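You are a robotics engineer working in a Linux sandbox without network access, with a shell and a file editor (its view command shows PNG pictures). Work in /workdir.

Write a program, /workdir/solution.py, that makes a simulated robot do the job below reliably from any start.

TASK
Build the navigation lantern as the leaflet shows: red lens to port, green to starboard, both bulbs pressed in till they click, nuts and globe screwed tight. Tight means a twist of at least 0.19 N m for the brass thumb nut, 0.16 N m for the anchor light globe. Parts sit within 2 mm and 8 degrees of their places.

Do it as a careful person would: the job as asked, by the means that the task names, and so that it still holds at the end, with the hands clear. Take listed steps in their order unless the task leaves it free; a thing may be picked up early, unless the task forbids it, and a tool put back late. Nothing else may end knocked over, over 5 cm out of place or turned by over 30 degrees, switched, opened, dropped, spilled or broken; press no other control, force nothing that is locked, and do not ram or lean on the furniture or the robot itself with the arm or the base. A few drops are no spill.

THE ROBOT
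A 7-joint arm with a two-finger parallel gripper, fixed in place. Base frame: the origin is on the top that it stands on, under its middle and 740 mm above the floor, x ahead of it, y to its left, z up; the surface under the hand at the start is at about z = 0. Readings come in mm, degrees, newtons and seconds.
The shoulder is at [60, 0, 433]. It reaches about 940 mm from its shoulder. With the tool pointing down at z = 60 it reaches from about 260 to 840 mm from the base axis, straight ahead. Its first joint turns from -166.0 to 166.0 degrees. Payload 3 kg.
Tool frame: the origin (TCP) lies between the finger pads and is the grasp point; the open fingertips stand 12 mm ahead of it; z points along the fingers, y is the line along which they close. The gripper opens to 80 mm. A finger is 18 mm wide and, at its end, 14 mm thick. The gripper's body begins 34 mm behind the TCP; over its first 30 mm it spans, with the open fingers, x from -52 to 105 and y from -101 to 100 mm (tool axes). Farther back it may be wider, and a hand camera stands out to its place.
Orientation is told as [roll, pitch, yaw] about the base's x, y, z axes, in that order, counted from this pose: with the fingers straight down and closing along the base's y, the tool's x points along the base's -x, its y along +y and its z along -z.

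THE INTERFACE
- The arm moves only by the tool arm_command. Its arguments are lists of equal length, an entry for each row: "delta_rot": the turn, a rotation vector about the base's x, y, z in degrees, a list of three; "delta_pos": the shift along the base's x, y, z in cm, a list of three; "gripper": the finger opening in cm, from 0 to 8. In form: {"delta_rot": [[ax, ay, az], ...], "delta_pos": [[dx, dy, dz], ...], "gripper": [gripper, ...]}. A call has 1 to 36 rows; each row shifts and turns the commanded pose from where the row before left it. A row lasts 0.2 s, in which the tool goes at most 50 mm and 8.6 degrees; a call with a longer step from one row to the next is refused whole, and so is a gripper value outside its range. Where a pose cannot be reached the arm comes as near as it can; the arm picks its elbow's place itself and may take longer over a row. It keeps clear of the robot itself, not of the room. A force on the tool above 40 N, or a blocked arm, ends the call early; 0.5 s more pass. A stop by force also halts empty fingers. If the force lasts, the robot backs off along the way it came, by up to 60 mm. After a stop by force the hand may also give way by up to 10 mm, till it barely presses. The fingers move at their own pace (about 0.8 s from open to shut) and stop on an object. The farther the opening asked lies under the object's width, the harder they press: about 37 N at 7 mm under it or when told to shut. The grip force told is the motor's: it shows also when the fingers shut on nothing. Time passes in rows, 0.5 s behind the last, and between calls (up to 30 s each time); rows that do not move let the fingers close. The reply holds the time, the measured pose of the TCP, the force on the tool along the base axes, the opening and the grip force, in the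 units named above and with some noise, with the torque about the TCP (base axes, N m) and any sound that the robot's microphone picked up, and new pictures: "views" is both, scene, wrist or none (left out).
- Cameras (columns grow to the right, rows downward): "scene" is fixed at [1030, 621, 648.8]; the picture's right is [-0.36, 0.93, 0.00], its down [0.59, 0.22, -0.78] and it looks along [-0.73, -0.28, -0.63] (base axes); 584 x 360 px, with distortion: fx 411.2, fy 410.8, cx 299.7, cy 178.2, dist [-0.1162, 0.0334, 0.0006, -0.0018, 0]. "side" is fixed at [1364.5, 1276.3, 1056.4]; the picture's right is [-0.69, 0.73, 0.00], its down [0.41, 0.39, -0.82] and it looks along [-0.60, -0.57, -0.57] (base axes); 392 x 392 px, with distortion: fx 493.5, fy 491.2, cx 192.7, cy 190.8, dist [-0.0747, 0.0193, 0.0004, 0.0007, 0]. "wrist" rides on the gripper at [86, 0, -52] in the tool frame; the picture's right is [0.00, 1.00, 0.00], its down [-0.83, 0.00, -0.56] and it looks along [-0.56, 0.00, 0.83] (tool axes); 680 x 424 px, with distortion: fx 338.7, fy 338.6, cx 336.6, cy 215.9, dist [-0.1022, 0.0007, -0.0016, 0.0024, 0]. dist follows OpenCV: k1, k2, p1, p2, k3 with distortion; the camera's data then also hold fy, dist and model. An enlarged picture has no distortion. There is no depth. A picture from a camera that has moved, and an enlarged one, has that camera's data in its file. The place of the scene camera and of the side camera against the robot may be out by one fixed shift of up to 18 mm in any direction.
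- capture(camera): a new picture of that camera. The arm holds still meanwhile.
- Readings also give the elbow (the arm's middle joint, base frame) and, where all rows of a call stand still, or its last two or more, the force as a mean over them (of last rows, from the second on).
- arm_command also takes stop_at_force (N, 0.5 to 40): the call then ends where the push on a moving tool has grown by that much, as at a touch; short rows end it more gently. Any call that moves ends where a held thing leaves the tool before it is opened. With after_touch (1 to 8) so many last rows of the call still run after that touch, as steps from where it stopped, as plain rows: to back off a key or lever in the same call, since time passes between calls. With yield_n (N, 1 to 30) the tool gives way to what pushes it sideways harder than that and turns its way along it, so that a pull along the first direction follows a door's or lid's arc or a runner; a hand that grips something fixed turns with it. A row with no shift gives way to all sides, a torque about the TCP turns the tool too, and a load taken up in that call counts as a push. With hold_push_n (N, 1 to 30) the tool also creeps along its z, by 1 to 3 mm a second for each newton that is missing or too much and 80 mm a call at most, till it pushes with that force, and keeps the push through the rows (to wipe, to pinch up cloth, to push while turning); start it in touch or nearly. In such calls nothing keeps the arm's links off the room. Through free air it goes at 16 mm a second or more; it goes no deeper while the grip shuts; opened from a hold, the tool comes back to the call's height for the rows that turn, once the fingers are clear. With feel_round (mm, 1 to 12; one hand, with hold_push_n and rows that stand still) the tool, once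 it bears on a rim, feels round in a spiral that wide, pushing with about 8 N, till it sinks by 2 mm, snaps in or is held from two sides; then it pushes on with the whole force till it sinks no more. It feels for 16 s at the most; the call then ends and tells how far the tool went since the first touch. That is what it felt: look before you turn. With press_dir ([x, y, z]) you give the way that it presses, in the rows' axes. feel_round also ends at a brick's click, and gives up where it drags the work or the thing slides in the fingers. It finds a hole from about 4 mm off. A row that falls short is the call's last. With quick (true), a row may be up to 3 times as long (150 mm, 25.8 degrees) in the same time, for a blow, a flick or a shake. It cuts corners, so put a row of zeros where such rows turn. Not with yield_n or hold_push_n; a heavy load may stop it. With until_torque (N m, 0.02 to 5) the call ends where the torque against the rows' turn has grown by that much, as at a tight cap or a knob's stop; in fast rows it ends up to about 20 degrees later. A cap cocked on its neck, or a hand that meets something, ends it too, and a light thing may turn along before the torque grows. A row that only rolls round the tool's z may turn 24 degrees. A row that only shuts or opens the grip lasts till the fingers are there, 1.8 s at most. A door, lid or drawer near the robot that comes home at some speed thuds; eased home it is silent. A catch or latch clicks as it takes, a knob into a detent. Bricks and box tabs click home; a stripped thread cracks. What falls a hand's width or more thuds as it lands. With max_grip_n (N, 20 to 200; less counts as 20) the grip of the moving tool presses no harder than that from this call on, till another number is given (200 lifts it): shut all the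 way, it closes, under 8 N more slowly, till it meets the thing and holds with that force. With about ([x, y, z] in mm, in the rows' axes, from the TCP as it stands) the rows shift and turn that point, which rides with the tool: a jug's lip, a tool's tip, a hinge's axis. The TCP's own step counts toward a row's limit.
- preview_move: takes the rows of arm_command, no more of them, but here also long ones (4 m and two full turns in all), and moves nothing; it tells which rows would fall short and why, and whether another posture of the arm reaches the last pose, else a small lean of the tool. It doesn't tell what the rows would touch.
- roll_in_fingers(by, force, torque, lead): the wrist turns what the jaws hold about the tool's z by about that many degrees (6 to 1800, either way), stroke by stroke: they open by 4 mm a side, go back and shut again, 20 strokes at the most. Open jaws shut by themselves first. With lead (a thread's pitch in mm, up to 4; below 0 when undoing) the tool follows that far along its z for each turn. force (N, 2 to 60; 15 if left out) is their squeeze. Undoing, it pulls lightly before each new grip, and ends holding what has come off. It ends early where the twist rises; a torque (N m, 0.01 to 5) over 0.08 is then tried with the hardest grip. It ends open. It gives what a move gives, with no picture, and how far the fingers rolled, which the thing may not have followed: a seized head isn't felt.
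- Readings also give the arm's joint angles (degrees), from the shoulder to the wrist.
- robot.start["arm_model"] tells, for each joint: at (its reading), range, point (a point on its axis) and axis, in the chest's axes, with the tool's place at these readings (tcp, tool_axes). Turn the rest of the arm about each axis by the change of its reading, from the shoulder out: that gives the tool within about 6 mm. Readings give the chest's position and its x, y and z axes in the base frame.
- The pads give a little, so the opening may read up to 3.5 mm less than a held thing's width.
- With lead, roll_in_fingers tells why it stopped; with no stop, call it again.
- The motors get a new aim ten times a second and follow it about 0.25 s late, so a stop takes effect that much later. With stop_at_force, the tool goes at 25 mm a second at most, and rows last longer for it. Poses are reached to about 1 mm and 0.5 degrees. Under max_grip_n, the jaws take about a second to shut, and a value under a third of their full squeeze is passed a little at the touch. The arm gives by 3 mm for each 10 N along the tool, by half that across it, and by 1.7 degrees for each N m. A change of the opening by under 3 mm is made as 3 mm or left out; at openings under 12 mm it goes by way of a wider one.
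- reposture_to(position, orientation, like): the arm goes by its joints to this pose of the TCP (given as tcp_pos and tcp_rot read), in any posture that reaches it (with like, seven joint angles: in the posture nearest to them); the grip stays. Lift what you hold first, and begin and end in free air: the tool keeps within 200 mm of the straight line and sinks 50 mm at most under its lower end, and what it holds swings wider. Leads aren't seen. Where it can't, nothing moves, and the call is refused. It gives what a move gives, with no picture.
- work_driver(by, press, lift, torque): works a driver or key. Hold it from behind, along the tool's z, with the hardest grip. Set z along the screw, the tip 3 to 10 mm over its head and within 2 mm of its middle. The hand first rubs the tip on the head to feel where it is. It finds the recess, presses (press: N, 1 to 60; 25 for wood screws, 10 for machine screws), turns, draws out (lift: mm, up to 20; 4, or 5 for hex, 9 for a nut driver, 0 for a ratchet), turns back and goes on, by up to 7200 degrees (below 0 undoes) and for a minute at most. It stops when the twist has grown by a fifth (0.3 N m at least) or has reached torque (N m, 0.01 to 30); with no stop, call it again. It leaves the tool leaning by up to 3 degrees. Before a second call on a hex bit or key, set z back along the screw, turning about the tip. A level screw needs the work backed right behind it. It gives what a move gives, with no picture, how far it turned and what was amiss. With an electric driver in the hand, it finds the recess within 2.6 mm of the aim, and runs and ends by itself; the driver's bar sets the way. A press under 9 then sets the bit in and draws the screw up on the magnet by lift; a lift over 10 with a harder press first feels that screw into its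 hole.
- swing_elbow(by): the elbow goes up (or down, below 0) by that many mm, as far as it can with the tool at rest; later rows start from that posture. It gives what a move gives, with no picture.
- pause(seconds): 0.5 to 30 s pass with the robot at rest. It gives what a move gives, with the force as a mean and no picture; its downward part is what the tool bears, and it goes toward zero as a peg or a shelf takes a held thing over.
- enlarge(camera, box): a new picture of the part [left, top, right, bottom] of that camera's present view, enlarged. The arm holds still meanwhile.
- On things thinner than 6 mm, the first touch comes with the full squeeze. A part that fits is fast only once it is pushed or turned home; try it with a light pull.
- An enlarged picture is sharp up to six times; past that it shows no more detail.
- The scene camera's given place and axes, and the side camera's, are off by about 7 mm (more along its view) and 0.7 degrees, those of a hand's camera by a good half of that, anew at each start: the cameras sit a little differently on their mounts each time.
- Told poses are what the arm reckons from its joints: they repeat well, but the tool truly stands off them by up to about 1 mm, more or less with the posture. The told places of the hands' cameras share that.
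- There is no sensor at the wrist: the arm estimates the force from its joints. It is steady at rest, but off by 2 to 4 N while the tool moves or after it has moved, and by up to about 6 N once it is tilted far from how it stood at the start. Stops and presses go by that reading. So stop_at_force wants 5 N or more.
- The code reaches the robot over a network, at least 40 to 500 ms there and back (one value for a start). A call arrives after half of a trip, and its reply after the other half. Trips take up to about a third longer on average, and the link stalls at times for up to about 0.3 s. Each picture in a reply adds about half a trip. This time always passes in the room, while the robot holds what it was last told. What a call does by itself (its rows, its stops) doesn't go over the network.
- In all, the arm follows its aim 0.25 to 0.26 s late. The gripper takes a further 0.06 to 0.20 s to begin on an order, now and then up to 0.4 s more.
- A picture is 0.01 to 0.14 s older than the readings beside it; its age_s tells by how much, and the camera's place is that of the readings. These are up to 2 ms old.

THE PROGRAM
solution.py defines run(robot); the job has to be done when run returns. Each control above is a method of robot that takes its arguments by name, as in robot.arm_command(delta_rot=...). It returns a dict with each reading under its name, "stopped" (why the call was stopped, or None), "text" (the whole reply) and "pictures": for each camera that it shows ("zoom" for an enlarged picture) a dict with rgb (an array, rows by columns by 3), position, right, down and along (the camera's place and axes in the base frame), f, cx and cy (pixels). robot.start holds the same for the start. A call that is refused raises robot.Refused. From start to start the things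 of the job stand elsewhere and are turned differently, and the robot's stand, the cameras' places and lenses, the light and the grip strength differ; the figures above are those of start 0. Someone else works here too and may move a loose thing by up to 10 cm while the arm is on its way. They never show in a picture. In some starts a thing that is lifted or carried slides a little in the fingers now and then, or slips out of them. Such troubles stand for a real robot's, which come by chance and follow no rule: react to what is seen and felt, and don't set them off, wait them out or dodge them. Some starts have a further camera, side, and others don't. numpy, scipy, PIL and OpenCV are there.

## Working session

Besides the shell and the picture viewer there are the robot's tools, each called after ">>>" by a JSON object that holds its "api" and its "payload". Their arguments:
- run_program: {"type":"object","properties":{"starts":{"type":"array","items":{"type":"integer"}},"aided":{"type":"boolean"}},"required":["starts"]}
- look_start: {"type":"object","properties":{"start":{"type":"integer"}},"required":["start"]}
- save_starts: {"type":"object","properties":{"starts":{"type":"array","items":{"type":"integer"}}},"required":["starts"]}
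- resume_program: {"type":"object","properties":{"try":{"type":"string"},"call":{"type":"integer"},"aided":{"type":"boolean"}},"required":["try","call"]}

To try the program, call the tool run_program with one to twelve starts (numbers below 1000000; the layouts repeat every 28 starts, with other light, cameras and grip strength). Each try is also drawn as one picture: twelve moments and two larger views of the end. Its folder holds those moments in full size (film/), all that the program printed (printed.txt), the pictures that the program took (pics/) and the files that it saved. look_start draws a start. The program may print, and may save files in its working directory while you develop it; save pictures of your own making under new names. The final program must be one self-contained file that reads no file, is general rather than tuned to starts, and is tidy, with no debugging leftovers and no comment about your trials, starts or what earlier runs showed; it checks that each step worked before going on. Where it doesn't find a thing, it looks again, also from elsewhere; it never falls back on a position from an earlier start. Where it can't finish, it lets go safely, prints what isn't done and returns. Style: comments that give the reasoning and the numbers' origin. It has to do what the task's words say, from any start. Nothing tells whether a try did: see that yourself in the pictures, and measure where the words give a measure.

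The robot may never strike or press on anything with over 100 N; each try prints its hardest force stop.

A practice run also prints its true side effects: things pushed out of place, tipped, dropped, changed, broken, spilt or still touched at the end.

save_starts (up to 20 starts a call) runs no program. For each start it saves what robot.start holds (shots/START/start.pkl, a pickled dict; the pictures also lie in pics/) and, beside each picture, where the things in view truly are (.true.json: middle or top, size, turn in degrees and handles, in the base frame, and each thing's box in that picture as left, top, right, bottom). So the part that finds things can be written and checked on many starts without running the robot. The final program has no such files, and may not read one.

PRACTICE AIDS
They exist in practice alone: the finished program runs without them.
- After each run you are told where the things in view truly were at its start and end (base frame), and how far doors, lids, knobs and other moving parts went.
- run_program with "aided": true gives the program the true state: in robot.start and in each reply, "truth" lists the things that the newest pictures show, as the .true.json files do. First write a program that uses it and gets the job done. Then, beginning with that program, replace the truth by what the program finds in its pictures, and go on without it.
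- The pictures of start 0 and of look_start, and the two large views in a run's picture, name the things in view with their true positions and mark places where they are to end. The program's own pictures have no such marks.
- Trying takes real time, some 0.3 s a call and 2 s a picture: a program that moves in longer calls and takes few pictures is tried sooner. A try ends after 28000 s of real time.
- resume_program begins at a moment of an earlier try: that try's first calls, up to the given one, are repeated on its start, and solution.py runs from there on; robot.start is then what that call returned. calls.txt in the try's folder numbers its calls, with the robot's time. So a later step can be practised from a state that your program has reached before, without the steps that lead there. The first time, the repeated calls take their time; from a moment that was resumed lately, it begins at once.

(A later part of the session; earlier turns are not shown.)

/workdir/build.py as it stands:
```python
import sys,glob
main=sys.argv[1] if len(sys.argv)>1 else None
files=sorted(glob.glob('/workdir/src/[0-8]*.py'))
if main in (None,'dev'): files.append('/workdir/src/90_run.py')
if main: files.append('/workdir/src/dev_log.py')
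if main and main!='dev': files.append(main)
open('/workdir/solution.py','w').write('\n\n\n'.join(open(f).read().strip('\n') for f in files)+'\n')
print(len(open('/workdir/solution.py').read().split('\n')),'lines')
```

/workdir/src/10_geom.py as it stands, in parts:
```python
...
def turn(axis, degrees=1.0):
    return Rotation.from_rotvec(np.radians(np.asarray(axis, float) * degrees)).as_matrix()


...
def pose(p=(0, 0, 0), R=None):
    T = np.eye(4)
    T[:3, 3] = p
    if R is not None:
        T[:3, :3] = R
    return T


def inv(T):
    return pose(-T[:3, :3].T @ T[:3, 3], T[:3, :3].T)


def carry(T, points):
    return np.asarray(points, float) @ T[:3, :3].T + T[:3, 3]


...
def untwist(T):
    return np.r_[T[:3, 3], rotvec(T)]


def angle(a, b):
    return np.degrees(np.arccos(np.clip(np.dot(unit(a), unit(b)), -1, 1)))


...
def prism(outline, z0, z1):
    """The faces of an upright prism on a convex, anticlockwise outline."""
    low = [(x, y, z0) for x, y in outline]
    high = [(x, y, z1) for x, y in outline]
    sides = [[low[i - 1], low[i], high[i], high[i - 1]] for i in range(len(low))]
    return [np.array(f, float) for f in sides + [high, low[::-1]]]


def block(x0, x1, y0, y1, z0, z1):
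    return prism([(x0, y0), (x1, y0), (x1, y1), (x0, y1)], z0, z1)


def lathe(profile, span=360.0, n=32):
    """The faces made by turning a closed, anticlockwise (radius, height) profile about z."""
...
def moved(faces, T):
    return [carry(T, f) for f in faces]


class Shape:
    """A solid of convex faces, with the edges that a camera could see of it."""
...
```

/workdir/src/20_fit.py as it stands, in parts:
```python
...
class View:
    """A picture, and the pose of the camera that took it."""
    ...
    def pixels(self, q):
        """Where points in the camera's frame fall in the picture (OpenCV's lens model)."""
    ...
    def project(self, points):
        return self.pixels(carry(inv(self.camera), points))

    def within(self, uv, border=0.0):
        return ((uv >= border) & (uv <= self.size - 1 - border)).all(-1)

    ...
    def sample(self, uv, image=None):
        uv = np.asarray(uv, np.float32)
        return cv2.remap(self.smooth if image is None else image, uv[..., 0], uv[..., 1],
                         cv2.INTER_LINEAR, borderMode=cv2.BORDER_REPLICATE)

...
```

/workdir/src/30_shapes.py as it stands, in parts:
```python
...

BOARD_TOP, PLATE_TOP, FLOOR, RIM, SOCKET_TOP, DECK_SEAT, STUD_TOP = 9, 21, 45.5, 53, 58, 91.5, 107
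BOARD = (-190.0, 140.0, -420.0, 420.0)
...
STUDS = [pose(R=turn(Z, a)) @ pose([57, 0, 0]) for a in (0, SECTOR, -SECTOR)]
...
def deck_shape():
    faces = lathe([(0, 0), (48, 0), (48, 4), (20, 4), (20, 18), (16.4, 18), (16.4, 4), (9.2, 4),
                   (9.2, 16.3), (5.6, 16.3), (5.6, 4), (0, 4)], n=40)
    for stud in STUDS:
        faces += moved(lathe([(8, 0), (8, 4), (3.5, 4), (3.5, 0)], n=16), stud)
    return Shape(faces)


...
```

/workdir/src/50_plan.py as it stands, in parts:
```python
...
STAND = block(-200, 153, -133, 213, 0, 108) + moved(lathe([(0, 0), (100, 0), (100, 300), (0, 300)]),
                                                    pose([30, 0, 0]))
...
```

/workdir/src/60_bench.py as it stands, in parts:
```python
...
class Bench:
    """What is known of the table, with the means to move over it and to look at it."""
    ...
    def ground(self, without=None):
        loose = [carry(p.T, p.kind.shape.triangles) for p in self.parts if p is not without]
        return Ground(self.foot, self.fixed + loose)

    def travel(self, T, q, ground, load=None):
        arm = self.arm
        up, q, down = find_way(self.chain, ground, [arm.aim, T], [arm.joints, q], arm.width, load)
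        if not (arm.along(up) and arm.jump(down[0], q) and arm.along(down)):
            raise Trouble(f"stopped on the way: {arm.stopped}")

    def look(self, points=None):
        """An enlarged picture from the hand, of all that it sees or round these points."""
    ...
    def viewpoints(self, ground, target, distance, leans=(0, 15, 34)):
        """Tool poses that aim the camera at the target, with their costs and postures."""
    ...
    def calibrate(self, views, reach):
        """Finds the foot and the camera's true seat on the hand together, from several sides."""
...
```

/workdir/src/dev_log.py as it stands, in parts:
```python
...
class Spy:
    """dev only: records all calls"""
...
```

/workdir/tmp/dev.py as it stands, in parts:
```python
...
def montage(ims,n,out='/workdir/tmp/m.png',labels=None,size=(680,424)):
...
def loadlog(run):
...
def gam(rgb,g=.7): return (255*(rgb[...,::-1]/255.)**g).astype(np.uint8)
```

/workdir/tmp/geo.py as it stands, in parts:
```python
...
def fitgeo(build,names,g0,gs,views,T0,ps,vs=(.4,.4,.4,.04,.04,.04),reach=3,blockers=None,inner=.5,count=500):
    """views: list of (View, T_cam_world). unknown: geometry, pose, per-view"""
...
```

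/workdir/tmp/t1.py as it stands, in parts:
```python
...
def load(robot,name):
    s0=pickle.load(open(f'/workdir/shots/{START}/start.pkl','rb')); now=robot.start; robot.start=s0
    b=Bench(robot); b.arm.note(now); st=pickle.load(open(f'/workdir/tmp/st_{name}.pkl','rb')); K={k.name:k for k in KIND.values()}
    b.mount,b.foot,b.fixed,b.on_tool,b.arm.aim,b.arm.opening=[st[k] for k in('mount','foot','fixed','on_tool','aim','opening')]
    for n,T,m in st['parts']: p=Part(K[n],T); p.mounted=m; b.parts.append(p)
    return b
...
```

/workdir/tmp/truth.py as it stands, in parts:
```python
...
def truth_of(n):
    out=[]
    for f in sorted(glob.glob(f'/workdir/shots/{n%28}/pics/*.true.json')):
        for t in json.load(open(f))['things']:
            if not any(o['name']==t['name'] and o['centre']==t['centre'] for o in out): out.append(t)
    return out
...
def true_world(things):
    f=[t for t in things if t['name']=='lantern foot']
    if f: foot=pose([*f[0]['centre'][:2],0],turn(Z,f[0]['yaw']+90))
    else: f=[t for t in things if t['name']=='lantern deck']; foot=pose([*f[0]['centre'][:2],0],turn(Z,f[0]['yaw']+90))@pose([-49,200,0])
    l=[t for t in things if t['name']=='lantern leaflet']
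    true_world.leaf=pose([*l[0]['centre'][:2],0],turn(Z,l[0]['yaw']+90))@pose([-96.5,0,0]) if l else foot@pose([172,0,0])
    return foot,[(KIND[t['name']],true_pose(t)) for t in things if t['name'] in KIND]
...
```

View /workdir/tmp/m.png

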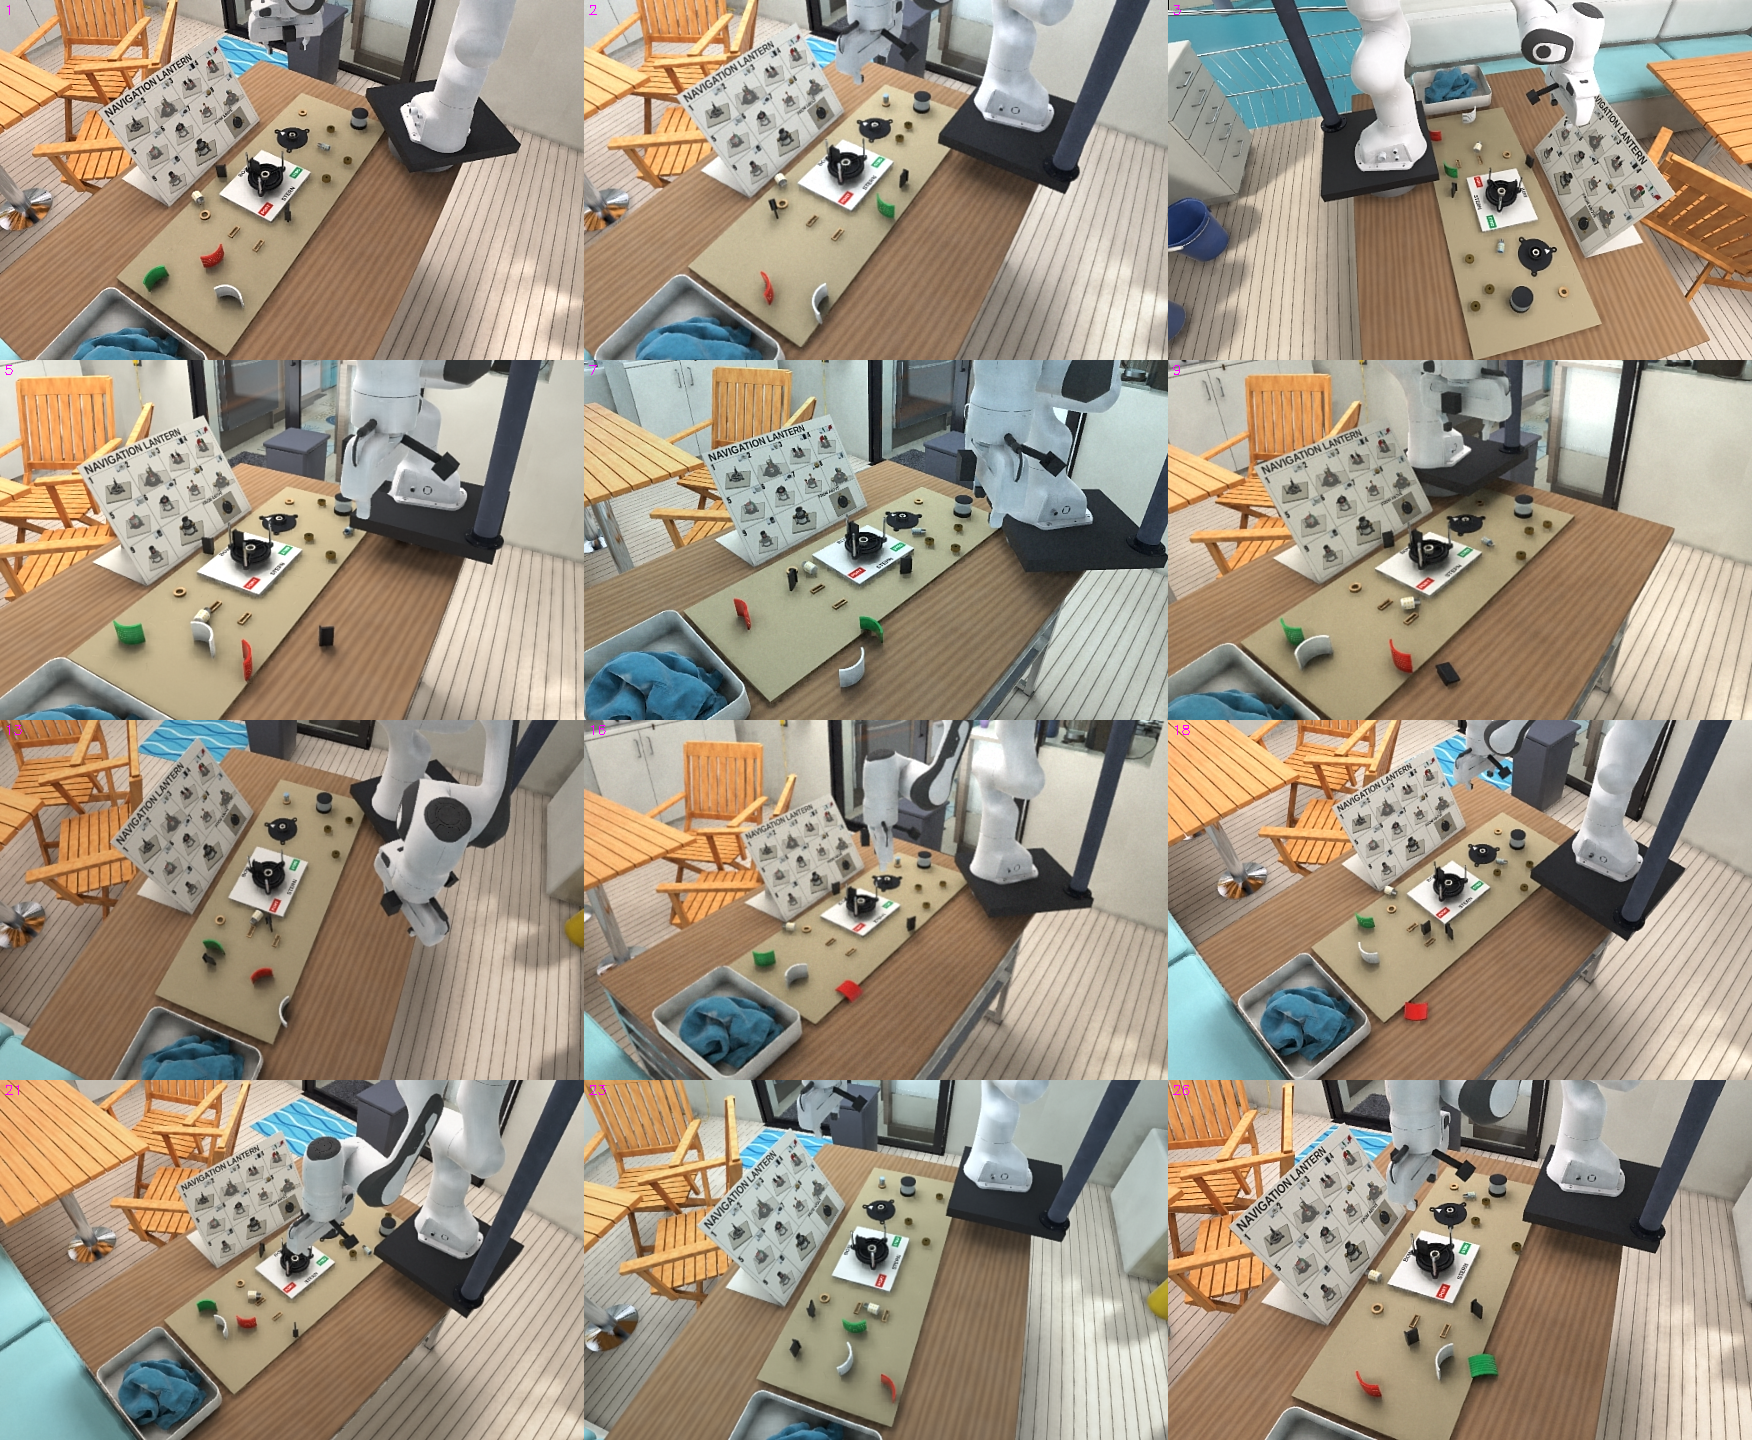

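```bash
cd /workdir && python - <<'E'
import re
s=open('src/30_shapes.py').read()
s=s.replace("BOARD_TOP, PLATE_TOP, FLOOR, RIM, SOCKET_TOP, DECK_SEAT, STUD_TOP = 9, 21, 45.5, 53, 58, 91.5, 107","BOARD_TOP, PLATE_TOP, FLOOR, RIM, SOCKET_TOP = 9, 21, 45, 53, 58\nDECK_SEAT, DECK_TOP, STUD_TOP = 91, 96, 107")
open('src/30_shapes.py','w').write(s)
E
cat > tmp/col1.py <<'E'
exec(open('/workdir/tmp/dev.py').read()); exec(open('/workdir/tmp/truth.py').read())
P={'red':[-51,75,21],'green':[-51,-75,21],'white':[20,80,21],'white2':[20,-80,21],'board':[-140,0,9],'board2':[-60,330,9],'table':[-260,100,0],'black':[-20,0,47]}
out={k:[] for k in P}
for n in range(28):
    if n==25: continue
    st=pickle.load(open(f'shots/{n}/start.pkl','rb')); foot,_=true_world(truth_of(n)); v=View(st['pictures']['scene'])
    for k,p in P.items():
        g=np.array([[a,b,0] for a in range(-8,9,4) for b in range(-16,17,4)])+p
        c=np.median(v.sample(v.project(carry(foot,g))[None])[0],0)+4; out[k].append([np.log(c[0]/c[1]),np.log(c[2]/c[1]),c[1]])
for k in P: print(k,np.percentile(out[k],[10,50,90],axis=0).T.round(2).tolist())
l=[t for n in (0,1,3) for t in truth_of(n) if 'leaflet' in t['name']]; print(l)
print(st['pictures']['scene'].keys(), st.keys())
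E
python tmp/col1.py; python - <<'E'
exec(open('/workdir/tmp/geo.py').read())
exec(open('/workdir/tmp/t1.py').read().split('def overlay')[0])
class R: pass
L=loadlog('017'); r=R(); r.start=[e for e in L if e[2] and 'tcp_pos' in e[2]][-1][2]
b=load(r,'deck'); V=[View(e[2]['pictures']['zoom']) for e in L if e[0]=='enlarge']
def build(R,t,cr,ci,H,lt,lr):
    f=lathe([(0, 0), (R, 0), (R, t), (cr, t), (cr, H), (ci, H), (ci, t), (0, t)], n=40)
    for stud in STUDS: f+=moved(lathe([(lr, 0), (lr, lt), (3.5, lt), (3.5, 0)], n=16), stud)
    return [Shape(f)]
ims=fitgeo(build,'R t cr ci H lt lr',[48,4.5,20,16.4,18,4.5,8],[1]*7,[(v,inv(v.told@b.mount)) for v in (V[3],V[4],V[10],V[11])],b.foot@pose([0,0,91]),[1,1,1,.2,.2,.5])
montage(ims,2)
E
```

```text
red [[0.07, 0.36, 0.65], [-0.07, -0.05, -0.02], [106.3, 131.68, 197.44]]
green [[-0.45, -0.23, -0.02], [-0.25, -0.18, -0.04], [168.46, 191.17, 213.86]]
white [[-0.03, 0.01, 0.03], [-0.07, -0.02, 0.01], [184.96, 234.36, 254.13]]
white2 [[-0.05, 0.0, 0.06], [-0.13, -0.02, 0.02], [122.6, 180.62, 244.87]]
board [[0.02, 0.08, 0.1], [-0.24, -0.22, -0.19], [107.3, 160.52, 174.37]]
board2 [[0.04, 0.08, 0.11], [-0.25, -0.22, -0.16], [113.89, 149.7, 170.54]]
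table [[0.2, 0.24, 0.26], [-0.29, -0.26, -0.22], [105.66, 114.73, 124.07]]
black [[-0.06, -0.03, 0.01], [-0.01, 0.05, 0.1], [27.77, 33.65, 40.34]]
[{'name': 'lantern leaflet', 'centre': [-153.0, -691.0, 133.0], 'size': [420.0, 193.0, 265.0], 'yaw': 135.0, 'tilt': 0, 'foot_top_z': [0.0, 265.0], 'box': [97, 35, 261, 208]}, {'name': 'lantern leaflet', 'centre': [593.0, -238.0, 133.0], 'size': [420.0, 193.0, 265.0], 'yaw': -90.0, 'tilt': 0, 'foot_top_z': [0.0, 265.0], 'box': [365, 92, 506, 259]}]
dict_keys(['position', 'right', 'down', 'along', 'f', 'cx', 'cy', 'fy', 'dist', 'model', 'age_s', 'rgb']) dict_keys(['stopped', 'text', 'time', 'tcp_pos', 'tcp_rot', 'wrist_force', 'wrist_torque', 'width', 'grasp_force', 'joint angles', 'elbow', 'chest position', 'chest axes', 'pictures', 'arm_model'])
R=47.90(0.04), t=3.91(0.08), cr=19.98(0.04), ci=16.46(0.03), H=17.86(0.08), lt=4.63(0.08), lr=7.85(0.03) | pose [396.17 280.7   90.94   0.04   0.31 -89.93] support [0.83, 0.81, 0.74, 0.69]
```

```bash
cd /workdir && sed -i 's/moved(lathe(\[(8, 0), (8, 4), (3.5, 4), (3.5, 0)\], n=16), stud)/moved(lathe([(7.9, 0), (7.9, 4.8), (3.5, 4.8), (3.5, 0)], n=16), stud)/' src/30_shapes.py && cat >> src/30_shapes.py <<'E'


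def leaflet_wedge(wider):
    """The leaning leaflet and the room under it, as steps; its origin is on its front edge."""
    return Shape([face for z in range(0, LEAFLET_TOP, 5) for face in
                  block(z * LEAFLET_LEAN - 2, 195, -210 - wider, 210 + wider, 0, z + 5)])


LEAFLET_TOP, LEAFLET_LEAN = 265, 0.51
LEAFLET = Shape(prism([(0, 0), (0.1, 0), (0.1 + LEAFLET_LEAN * LEAFLET_TOP, LEAFLET_TOP),
                       (LEAFLET_LEAN * LEAFLET_TOP, LEAFLET_TOP)], -210, 210))
LEAFLET = Shape(moved(LEAFLET.faces, pose(R=turn(X, 90))))
E
cat > src/38_see.py <<'E'
# ---------------------------------------------------------------------------------------------
# Finding things by their colours
# ---------------------------------------------------------------------------------------------

def ramp(v, zero, one):
    return np.clip((v - zero) / (one - zero), 0, 1)


def find_foot(view):
    """The likeliest pose of the foot in a view, and how well it fits: 1 is perfect.

    Seen from above it is a black disc on a white plate with a red and a green label, on khaki.
    """
    red, green, blue = np.log(view.smooth + 4).transpose(2, 0, 1)
    warm, cool = red - green, blue - green
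    khaki = ramp(abs(warm - 0.08), 0.13, 0.07) * ramp(abs(cool + 0.22), 0.13, 0.07)
    white = ramp(abs(warm), 0.15, 0.08) * ramp(abs(cool), 0.16, 0.1) * ramp(green, 4.6, 5.0)
    ticks = np.arange(-900, 900, 5.0)
    grid = np.stack(np.meshgrid(ticks, ticks), -1)

    def from_above(picture, z):
        q = carry(inv(view.camera), np.dstack([grid, np.full(grid.shape[:2], z)]))
        uv = view.pixels(q)
        return view.sample(uv, picture) * (view.within(uv) & (q[..., 2] > 50))

    maps = [from_above(white, PLATE_TOP), from_above(khaki, BOARD_TOP),
            from_above(ramp(green, 4.6, 4.2), RIM),
            from_above(ramp(warm, 0.25, 0.45) * ramp(cool, -0.35, -0.2), PLATE_TOP),
            from_above(ramp(warm, -0.1, -0.25) * ramp(cool, 0.05, -0.05), PLATE_TOP)]
    near = grid[150:211, 150:211]
    best = (0, None)
    for yaw in range(0, 360, 4):
        x, y = (near @ turn(Z, yaw)[:2, :2]).transpose(2, 0, 1)
        r, out = np.hypot(x, y), np.maximum(abs(x) - 85, abs(y) - 100)
        port, starboard = ((abs(x + 51) < 10) & (abs(y - side) < 21) for side in (75, -75))
        areas = [(out < 0) & (r > 60) & ~port & ~starboard, (out > 5) & (out < 30), r < 45,
                 port, starboard]
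        score = np.mean([cv2.filter2D(m, -1, a / a.sum()) for m, a in zip(maps, areas)], 0)
        if score.max() > best[0]:
            best = (score.max(), pose([*grid.reshape(-1, 2)[score.argmax()], 0], turn(Z, yaw)))
    return best
E
cat > tmp/ff.py <<'E'
exec(open('/workdir/tmp/dev.py').read()); exec(open('/workdir/tmp/truth.py').read())
for n in range(28):
    if n==25: continue
    st=pickle.load(open(f'shots/{n}/start.pkl','rb')); foot,_=true_world(truth_of(n)); s=''
    for k,p in st['pictures'].items():
        t=time.time(); sc,T=find_foot(View(p)); e=untwist(inv(foot)@T) if T is not None else np.zeros(6)
        s+=' %s %.2f e%4.0f %4.0f |'%(k[:2],sc,np.hypot(*e[:2]),e[5])
    print(n,s)
print(time.time()-t)
E
python tmp/ff.py
```

```text
0  sc 0.84 e  10    2 | wr 0.83 e   0    2 | si 0.80 e  11   -2 |
1  sc 0.89 e   5   -1 | wr 0.75 e   3   -1 | si 0.91 e  14   -1 |
2  sc 0.86 e  11    0 | wr 0.91 e  10    0 | si 0.87 e   7    0 |
3  sc 0.90 e  11    0 | wr 0.44 e 606  -88 | si 0.92 e   5    0 |
4  sc 0.84 e  18    2 | wr 0.50 e   0    2 | si 0.84 e  21   -2 |
5  sc 0.83 e   5    0 | wr 0.86 e   7    0 | si 0.79 e  25    0 |
6  sc 0.88 e  15    2 | wr 0.49 e 336   54 | si 0.84 e  10   -2 |
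7  sc 0.75 e  17    1 | wr 0.86 e   7    1 | si 0.75 e   2    1 |
8  sc 0.82 e  21   -2 | wr 0.54 e   5    2 | si 0.87 e  18    2 |
9  sc 0.84 e  32    2 | wr 0.90 e   5    2 | si 0.85 e  21    2 |
10  sc 0.85 e   3   -1 | wr 0.45 e 380   55 | si 0.80 e  13   -1 |
11  sc 0.81 e  35   -2 | wr 0.57 e   7    2 | si 0.75 e  18    2 |
12  sc 0.83 e  32    2 | wr 0.60 e 306   86 | si 0.81 e  16    2 |
13  sc 0.89 e  23    1 | wr 0.80 e  13    1 | si 0.88 e  11    1 |
14  sc 0.83 e  11   -2 | wr 0.37 e 240  130 | si 0.89 e   7    2 |
15  sc 0.84 e  16   -2 | wr 0.91 e   0    2 | si 0.81 e  22    2 |
16  sc 0.80 e  16    1 | wr 0.86 e   2    1 | si 0.88 e  16    1 |
17  sc 0.84 e  14    2 | wr 0.38 e  10    2 | si 0.84 e  11    2 |
18  sc 0.90 e  18    0 | wr 0.34 e 406 -156 | si 0.90 e  18    0 |
19  sc 0.89 e  10    2 | wr 0.86 e   0    2 | si 0.81 e  10   -2 |
20  sc 0.87 e  15   -2 | wr 0.85 e   5    2 | si 0.82 e  14    2 |
21  sc 0.83 e  11    0 | wr 0.91 e   0    0 | si 0.90 e  11    0 |
22  sc 0.88 e  11    1 | wr 0.88 e   3    1 | si 0.90 e  13    1 |
23  sc 0.88 e   5    0 | wr 0.44 e 609  -76 | si 0.84 e  22    0 |
24  sc 0.89 e   7    2 | wr 0.59 e 440   94 | si 0.89 e   5    2 |
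26  sc 0.91 e   5    0 | wr 0.85 e   0    0 | si 0.85 e  20    0 |
27  sc 0.90 e  16    2 | wr 0.82 e   5    2 | si 0.83 e  11    2 |
3.0875401496887207
```

```bash
cd /workdir && sed -i 's/for yaw in range(0, 360, 4):\n        x, y = (near/XX/' src/38_see.py && python - <<'E'
s=open('/workdir/src/38_see.py').read()
s=s.replace("range(0, 360, 4)","range(0, 360, 6)").replace("cv2.filter2D(m, -1, a / a.sum())","cv2.filter2D(m, -1, np.float32(a / a.sum()))")
s=s.replace("return view.sample(uv, picture) * (view.within(uv) & (q[..., 2] > 50))","return np.float32(view.sample(uv, picture) * (view.within(uv) & (q[..., 2] > 50)))")
open('/workdir/src/38_see.py','w').write(s)
E
cat > tmp/sv1.py <<'E'
def aim_at(b,g,target,d,leans,extra=None):
    T,c,q=b.viewpoints(g,target,d,leans)
    if extra: c=c+extra(T)
    i=c.argmin(); assert c[i]<np.inf; b.travel(T[i],q[i],g); return b.look()
def run(robot):
    robot=Spy(robot); b=Bench(robot); arm=b.arm
    sc,b.foot=find_foot(View(robot.start['pictures']['scene']))
    b.fixed=[carry(b.foot,Shape(block(-600,600,-800,800,0,270)).triangles)]
    v=aim_at(b,b.ground(),carry(b.foot,[60,0,20]),500,(15,34)); sc2,b.foot=find_foot(v); s0=b.calibrate([v],14)
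    s=[block(*BOARD,0,70),block(-85,85,-100,100,0,STUD_TOP)]
    b.fixed=[carry(b.foot,Shape(f).triangles) for f in s]+[Shape(STAND).triangles,carry(b.foot@pose([160,0,0]),leaflet_wedge(60).triangles)]
    g=b.ground(); views=[v]
    for leans,d in (((34,),260),((0,),220),((0,),220),((0,),220)):
        views.append(aim_at(b,g,carry(b.foot,[0,0,30]),d,leans,lambda T:sum(10*(np.array([angle(t[:3,1],u.tool[:3,1]) for t in T])<70) for u in views[1:])))
    s1=b.calibrate(views[1:],12); print('%.2f %.2f %.2f %.2f'%(sc,sc2,s0,s1),untwist(b.mount),untwist(b.foot)[[0,1,2,5]])
    for y in (270,-270):
        aim_at(b,g,carry(b.foot,[-50,y,20]),340,(15,34))
    pickle.dump((b.mount,b.foot),open('cal.pkl','wb'))
E
python build.py tmp/sv1.py
```

```text
1121 lines
```

>>> {"api": "run_program", "payload": {"starts": [7,9,16,26]}}

```text
start 7: the program ran to its end; ended at 26 s after 14 calls; force stops 0; side effects: none; picture: runs/021_start7/film.png
truly, at the start (base frame, mm): light screen middle [406.0, 133.0, 32.0], turned -171.0 degrees; light screen middle [669.0, 178.0, 32.0], turned -103.0 degrees; red side lens middle [754.0, 285.0, 32.0], turned -143.0 degrees; white stern lens middle [523.0, 428.0, 23.0], turned 143.0 degrees; green side lens middle [489.0, 331.0, 28.0], turned -130.0 degrees; lantern deck middle [399.0, -123.0, 18.0], turned -135.0 degrees; large lantern bulb middle [638.0, 116.0, 21.0], turned -133.0 degrees; small lantern bulb middle [353.0, -41.0, 18.0], turned 89.0 degrees; brass thumb nut middle [267.0, 44.0, 17.0], turned 178.0 degrees; brass thumb nut middle [331.0, 10.0, 17.0], turned 21.0 degrees; brass thumb nut middle [240.0, -57.0, 17.0], turned -135.0 degrees; anchor light globe middle [208.0, -153.0, 37.0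], turned -117.0 degrees
truly, at the end (base frame, mm): light screen middle [406.0, 133.0, 32.0], turned -171.0 degrees; light screen middle [669.0, 178.0, 32.0], turned -103.0 degrees; red side lens middle [754.0, 285.0, 32.0], turned -143.0 degrees; white stern lens middle [523.0, 428.0, 23.0], turned 143.0 degrees; green side lens middle [489.0, 331.0, 28.0], turned -130.0 degrees; lantern deck middle [399.0, -123.0, 18.0], turned -135.0 degrees; large lantern bulb middle [638.0, 116.0, 21.0], turned -133.0 degrees; small lantern bulb middle [353.0, -41.0, 18.0], turned 89.0 degrees; brass thumb nut middle [267.0, 44.0, 17.0], turned 178.0 degrees; brass thumb nut middle [331.0, 10.0, 17.0], turned 21.0 degrees; brass thumb nut middle [240.0, -57.0, 17.0], turned -135.0 degrees; anchor light globe middle [208.0, -153.0, 37.0], turned -117.0 degrees; lantern foot middle [506.0, 53.0, 58.0], turned -135.0 degrees; lantern kit board middle [488.0, 71.0, 9.0], turned -135.0 degrees; lantern leaflet middle [706.0, -131.0, 133.0], turned -133.0 degrees
0.71 0.86 1.00 0.98 [-3.39  0.14 -2.35 -0.13  0.09  0.43] [507.62  53.05   0.02 -45.22]

start 9: the program ran to its end; ended at 24 s after 14 calls; force stops 0; side effects: none; picture: runs/021_start9/film.png
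truly, at the start (base frame, mm): light screen middle [627.0, 517.0, 6.0], turned -25.0 degrees; light screen middle [399.0, 146.0, 32.0], turned 150.0 degrees; red side lens middle [667.0, 440.0, 32.0], turned -8.0 degrees; white stern lens middle [749.0, 300.0, 32.0], turned -104.0 degrees; green side lens middle [746.0, 229.0, 32.0], turned 7.0 degrees; lantern deck middle [195.0, 231.0, 18.0], turned 180.0 degrees; large lantern bulb middle [536.0, 348.0, 21.0], turned 143.0 degrees; small lantern bulb middle [248.0, 351.0, 18.0], turned 77.0 degrees; brass thumb nut middle [251.0, 449.0, 17.0], turned 156.0 degrees; brass thumb nut middle [81.0, 434.0, 17.0], turned 164.0 degrees; brass thumb nut middle [138.0, 409.0, 17.0], turned -147.0 degrees; anchor light globe middle [54.0, 343.0, 37.0], turned -144.0 degrees; lantern foot middle [395.0, 280.0, 58.0], turned 180.0 degrees; lantern kit board middle [395.0, 305.0, 9.0], turned 180.0 degrees; lantern leaflet middle [390.0, 15.0, 133.0], turned -179.0 degrees
truly, at the end (base frame, mm): light screen middle [627.0, 517.0, 6.0], turned -25.0 degrees; light screen middle [399.0, 146.0, 32.0], turned 150.0 degrees; red side lens middle [667.0, 440.0, 32.0], turned -8.0 degrees; white stern lens middle [749.0, 300.0, 32.0], turned -104.0 degrees; green side lens middle [746.0, 229.0, 32.0], turned 7.0 degrees; lantern deck middle [195.0, 231.0, 18.0], turned 180.0 degrees; large lantern bulb middle [536.0, 348.0, 21.0], turned 143.0 degrees; small lantern bulb middle [248.0, 351.0, 18.0], turned 77.0 degrees; brass thumb nut middle [251.0, 449.0, 17.0], turned 156.0 degrees; brass thumb nut middle [81.0, 434.0, 17.0], turned 164.0 degrees; brass thumb nut middle [138.0, 409.0, 17.0], turned -147.0 degrees;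 anchor light globe middle [54.0, 343.0, 37.0], turned -144.0 degrees; lantern foot middle [395.0, 280.0, 58.0], turned 180.0 degrees; lantern kit board middle [395.0, 305.0, 9.0], turned 180.0 degrees
0.82 0.91 1.00 0.95 [-0.38 -0.6  -2.08  0.48  0.13 -0.72] [394.96 280.25  -1.17 -89.25]

start 16: the program ran to its end; ended at 23 s after 15 calls; force stops 0; side effects: none; picture: runs/021_start16/film.png
truly, at the start (base frame, mm): light screen middle [366.0, 163.0, 32.0], turned 26.0 degrees; light screen middle [574.0, -68.0, 32.0], turned 30.0 degrees; red side lens middle [578.0, 387.0, 12.0], turned 133.0 degrees; white stern lens middle [712.0, 332.0, 32.0], turned -57.0 degrees; green side lens middle [795.0, 257.0, 32.0], turned 86.0 degrees; lantern deck middle [398.0, -123.0, 18.0], turned -135.0 degrees; large lantern bulb middle [731.0, 107.0, 21.0], turned -107.0 degrees; small lantern bulb middle [332.0, -226.0, 28.0], turned -135.0 degrees; brass thumb nut middle [293.0, -56.0, 17.0], turned -34.0 degrees; brass thumb nut middle [293.0, 55.0, 17.0], turned -23.0 degrees; brass thumb nut middle [203.0, -66.0, 17.0], turned -7.0 degrees; anchor light globe middle [233.0, -216.0, 37.0], turned 126.0 degrees; lantern foot middle [506.0, 53.0, 58.0], turned -135.0 degrees; lantern kit board middle [488.0, 71.0, 9.0], turned -135.0 degrees; lantern leaflet middle [668.0, -159.0, 133.0], turned -133.0 degrees
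truly, at the end (base frame, mm): light screen middle [366.0, 163.0, 32.0], turned 26.0 degrees; light screen middle [574.0, -68.0, 32.0], turned 30.0 degrees; red side lens middle [578.0, 387.0, 12.0], turned 133.0 degrees; white stern lens middle [712.0, 332.0, 32.0], turned -57.0 degrees; green side lens middle [795.0, 257.0, 32.0], turned 86.0 degrees; lantern deck middle [398.0, -123.0, 18.0], turned -135.0 degrees; large lantern bulb middle [731.0, 107.0, 21.0], turned -107.0 degrees; small lantern bulb middle [332.0, -226.0, 28.0], turned -135.0 degrees; brass thumb nut middle [293.0, -56.0, 17.0], turned -34.0 degrees; brass thumb nut middle [293.0, 55.0, 17.0], turned -23.0 degrees; brass thumb nut middle [203.0, -66.0, 17.0], turned -7.0 degrees; anchor light globe middle [233.0, -216.0, 37.0], turned 126.0 degrees; lantern foot middle [506.0, 53.0, 58.0], turned -135.0 degrees; lantern kit board middle [488.0, 71.0, 9.0], turned -135.0 degrees; lantern leaflet middle [668.0, -159.0, 133.0], turned -133.0 degrees
0.77 0.86 1.00 0.97 [-5.52 -1.21 -4.82 -0.13  0.62  0.01] [506.26  54.06  -0.66 -44.94]

start 26: the program ran to its end; ended at 23 s after 15 calls; force stops 0; side effects: none; picture: runs/021_start26/film.png
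truly, at the start (base frame, mm): light screen middle [173.0, 500.0, 32.0], turned -25.0 degrees; light screen middle [280.0, 615.0, 32.0], turned 51.0 degrees; red side lens middle [316.0, 747.0, 32.0], turned 77.0 degrees; white stern lens middle [199.0, 644.0, 32.0], turned -3.0 degrees; green side lens middle [119.0, 616.0, 12.0], turned -151.0 degrees; lantern deck middle [369.0, 195.0, 18.0], turned -90.0 degrees; large lantern bulb middle [450.0, 483.0, 21.0], turned 84.0 degrees; small lantern bulb middle [335.0, 105.0, 18.0], turned -59.0 degrees; brass thumb nut middle [145.0, 265.0, 17.0], turned 160.0 degrees; brass thumb nut middle [279.0, 207.0, 17.0], turned 57.0 degrees; brass thumb nut middle [278.0, 116.0, 17.0], turned 161.0 degrees; anchor light globe middle [263.0, 49.0, 37.0], turned 104.0 degrees; lantern foot middle [320.0, 395.0, 58.0], turned -90.0 degrees; lantern kit board middle [295.0, 395.0, 9.0], turned -90.0 degrees; lantern leaflet middle [581.0, 432.0, 133.0], turned -90.0 degrees
truly, at the end (base frame, mm): light screen middle [173.0, 500.0, 32.0], turned -25.0 degrees; light screen middle [280.0, 615.0, 32.0], turned 51.0 degrees; red side lens middle [316.0, 747.0, 32.0], turned 77.0 degrees; white stern lens middle [199.0, 644.0, 32.0], turned -3.0 degrees; green side lens middle [119.0, 616.0, 12.0], turned -151.0 degrees; lantern deck middle [369.0, 195.0, 18.0], turned -90.0 degrees; large lantern bulb middle [450.0, 483.0, 21.0], turned 84.0 degrees; small lantern bulb middle [335.0, 105.0, 18.0], turned -59.0 degrees; brass thumb nut middle [145.0, 265.0, 17.0], turned 160.0 degrees; brass thumb nut middle [279.0, 207.0, 17.0], turned 57.0 degrees; brass thumb nut middle [278.0, 116.0, 17.0], turned 161.0 degrees; anchor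 light globe middle [263.0, 49.0, 37.0], turned 104.0 degrees; lantern foot middle [320.0, 395.0, 58.0], turned -90.0 degrees; lantern kit board middle [295.0, 395.0, 9.0], turned -90.0 degrees; lantern leaflet middle [581.0, 432.0, 133.0], turned -90.0 degrees
0.91 0.91 1.00 0.99 [-2.59  3.4  -0.53 -0.14  0.72 -0.23] [321.07 395.26  -0.99   0.09]
```

```bash
cd /workdir && python - <<'E'
exec(open('/workdir/tmp/dev.py').read())
ims=[]
for r in ('021_start9','021_start26'):
    L=loadlog(r); ims+=[gam(e[2]['pictures']['zoom']['rgb'],.85) for e in L if e[0]=='enlarge']
montage(ims[:8]+ims[12:13],3,size=(640,400))
E
```

```text
(no output)
```

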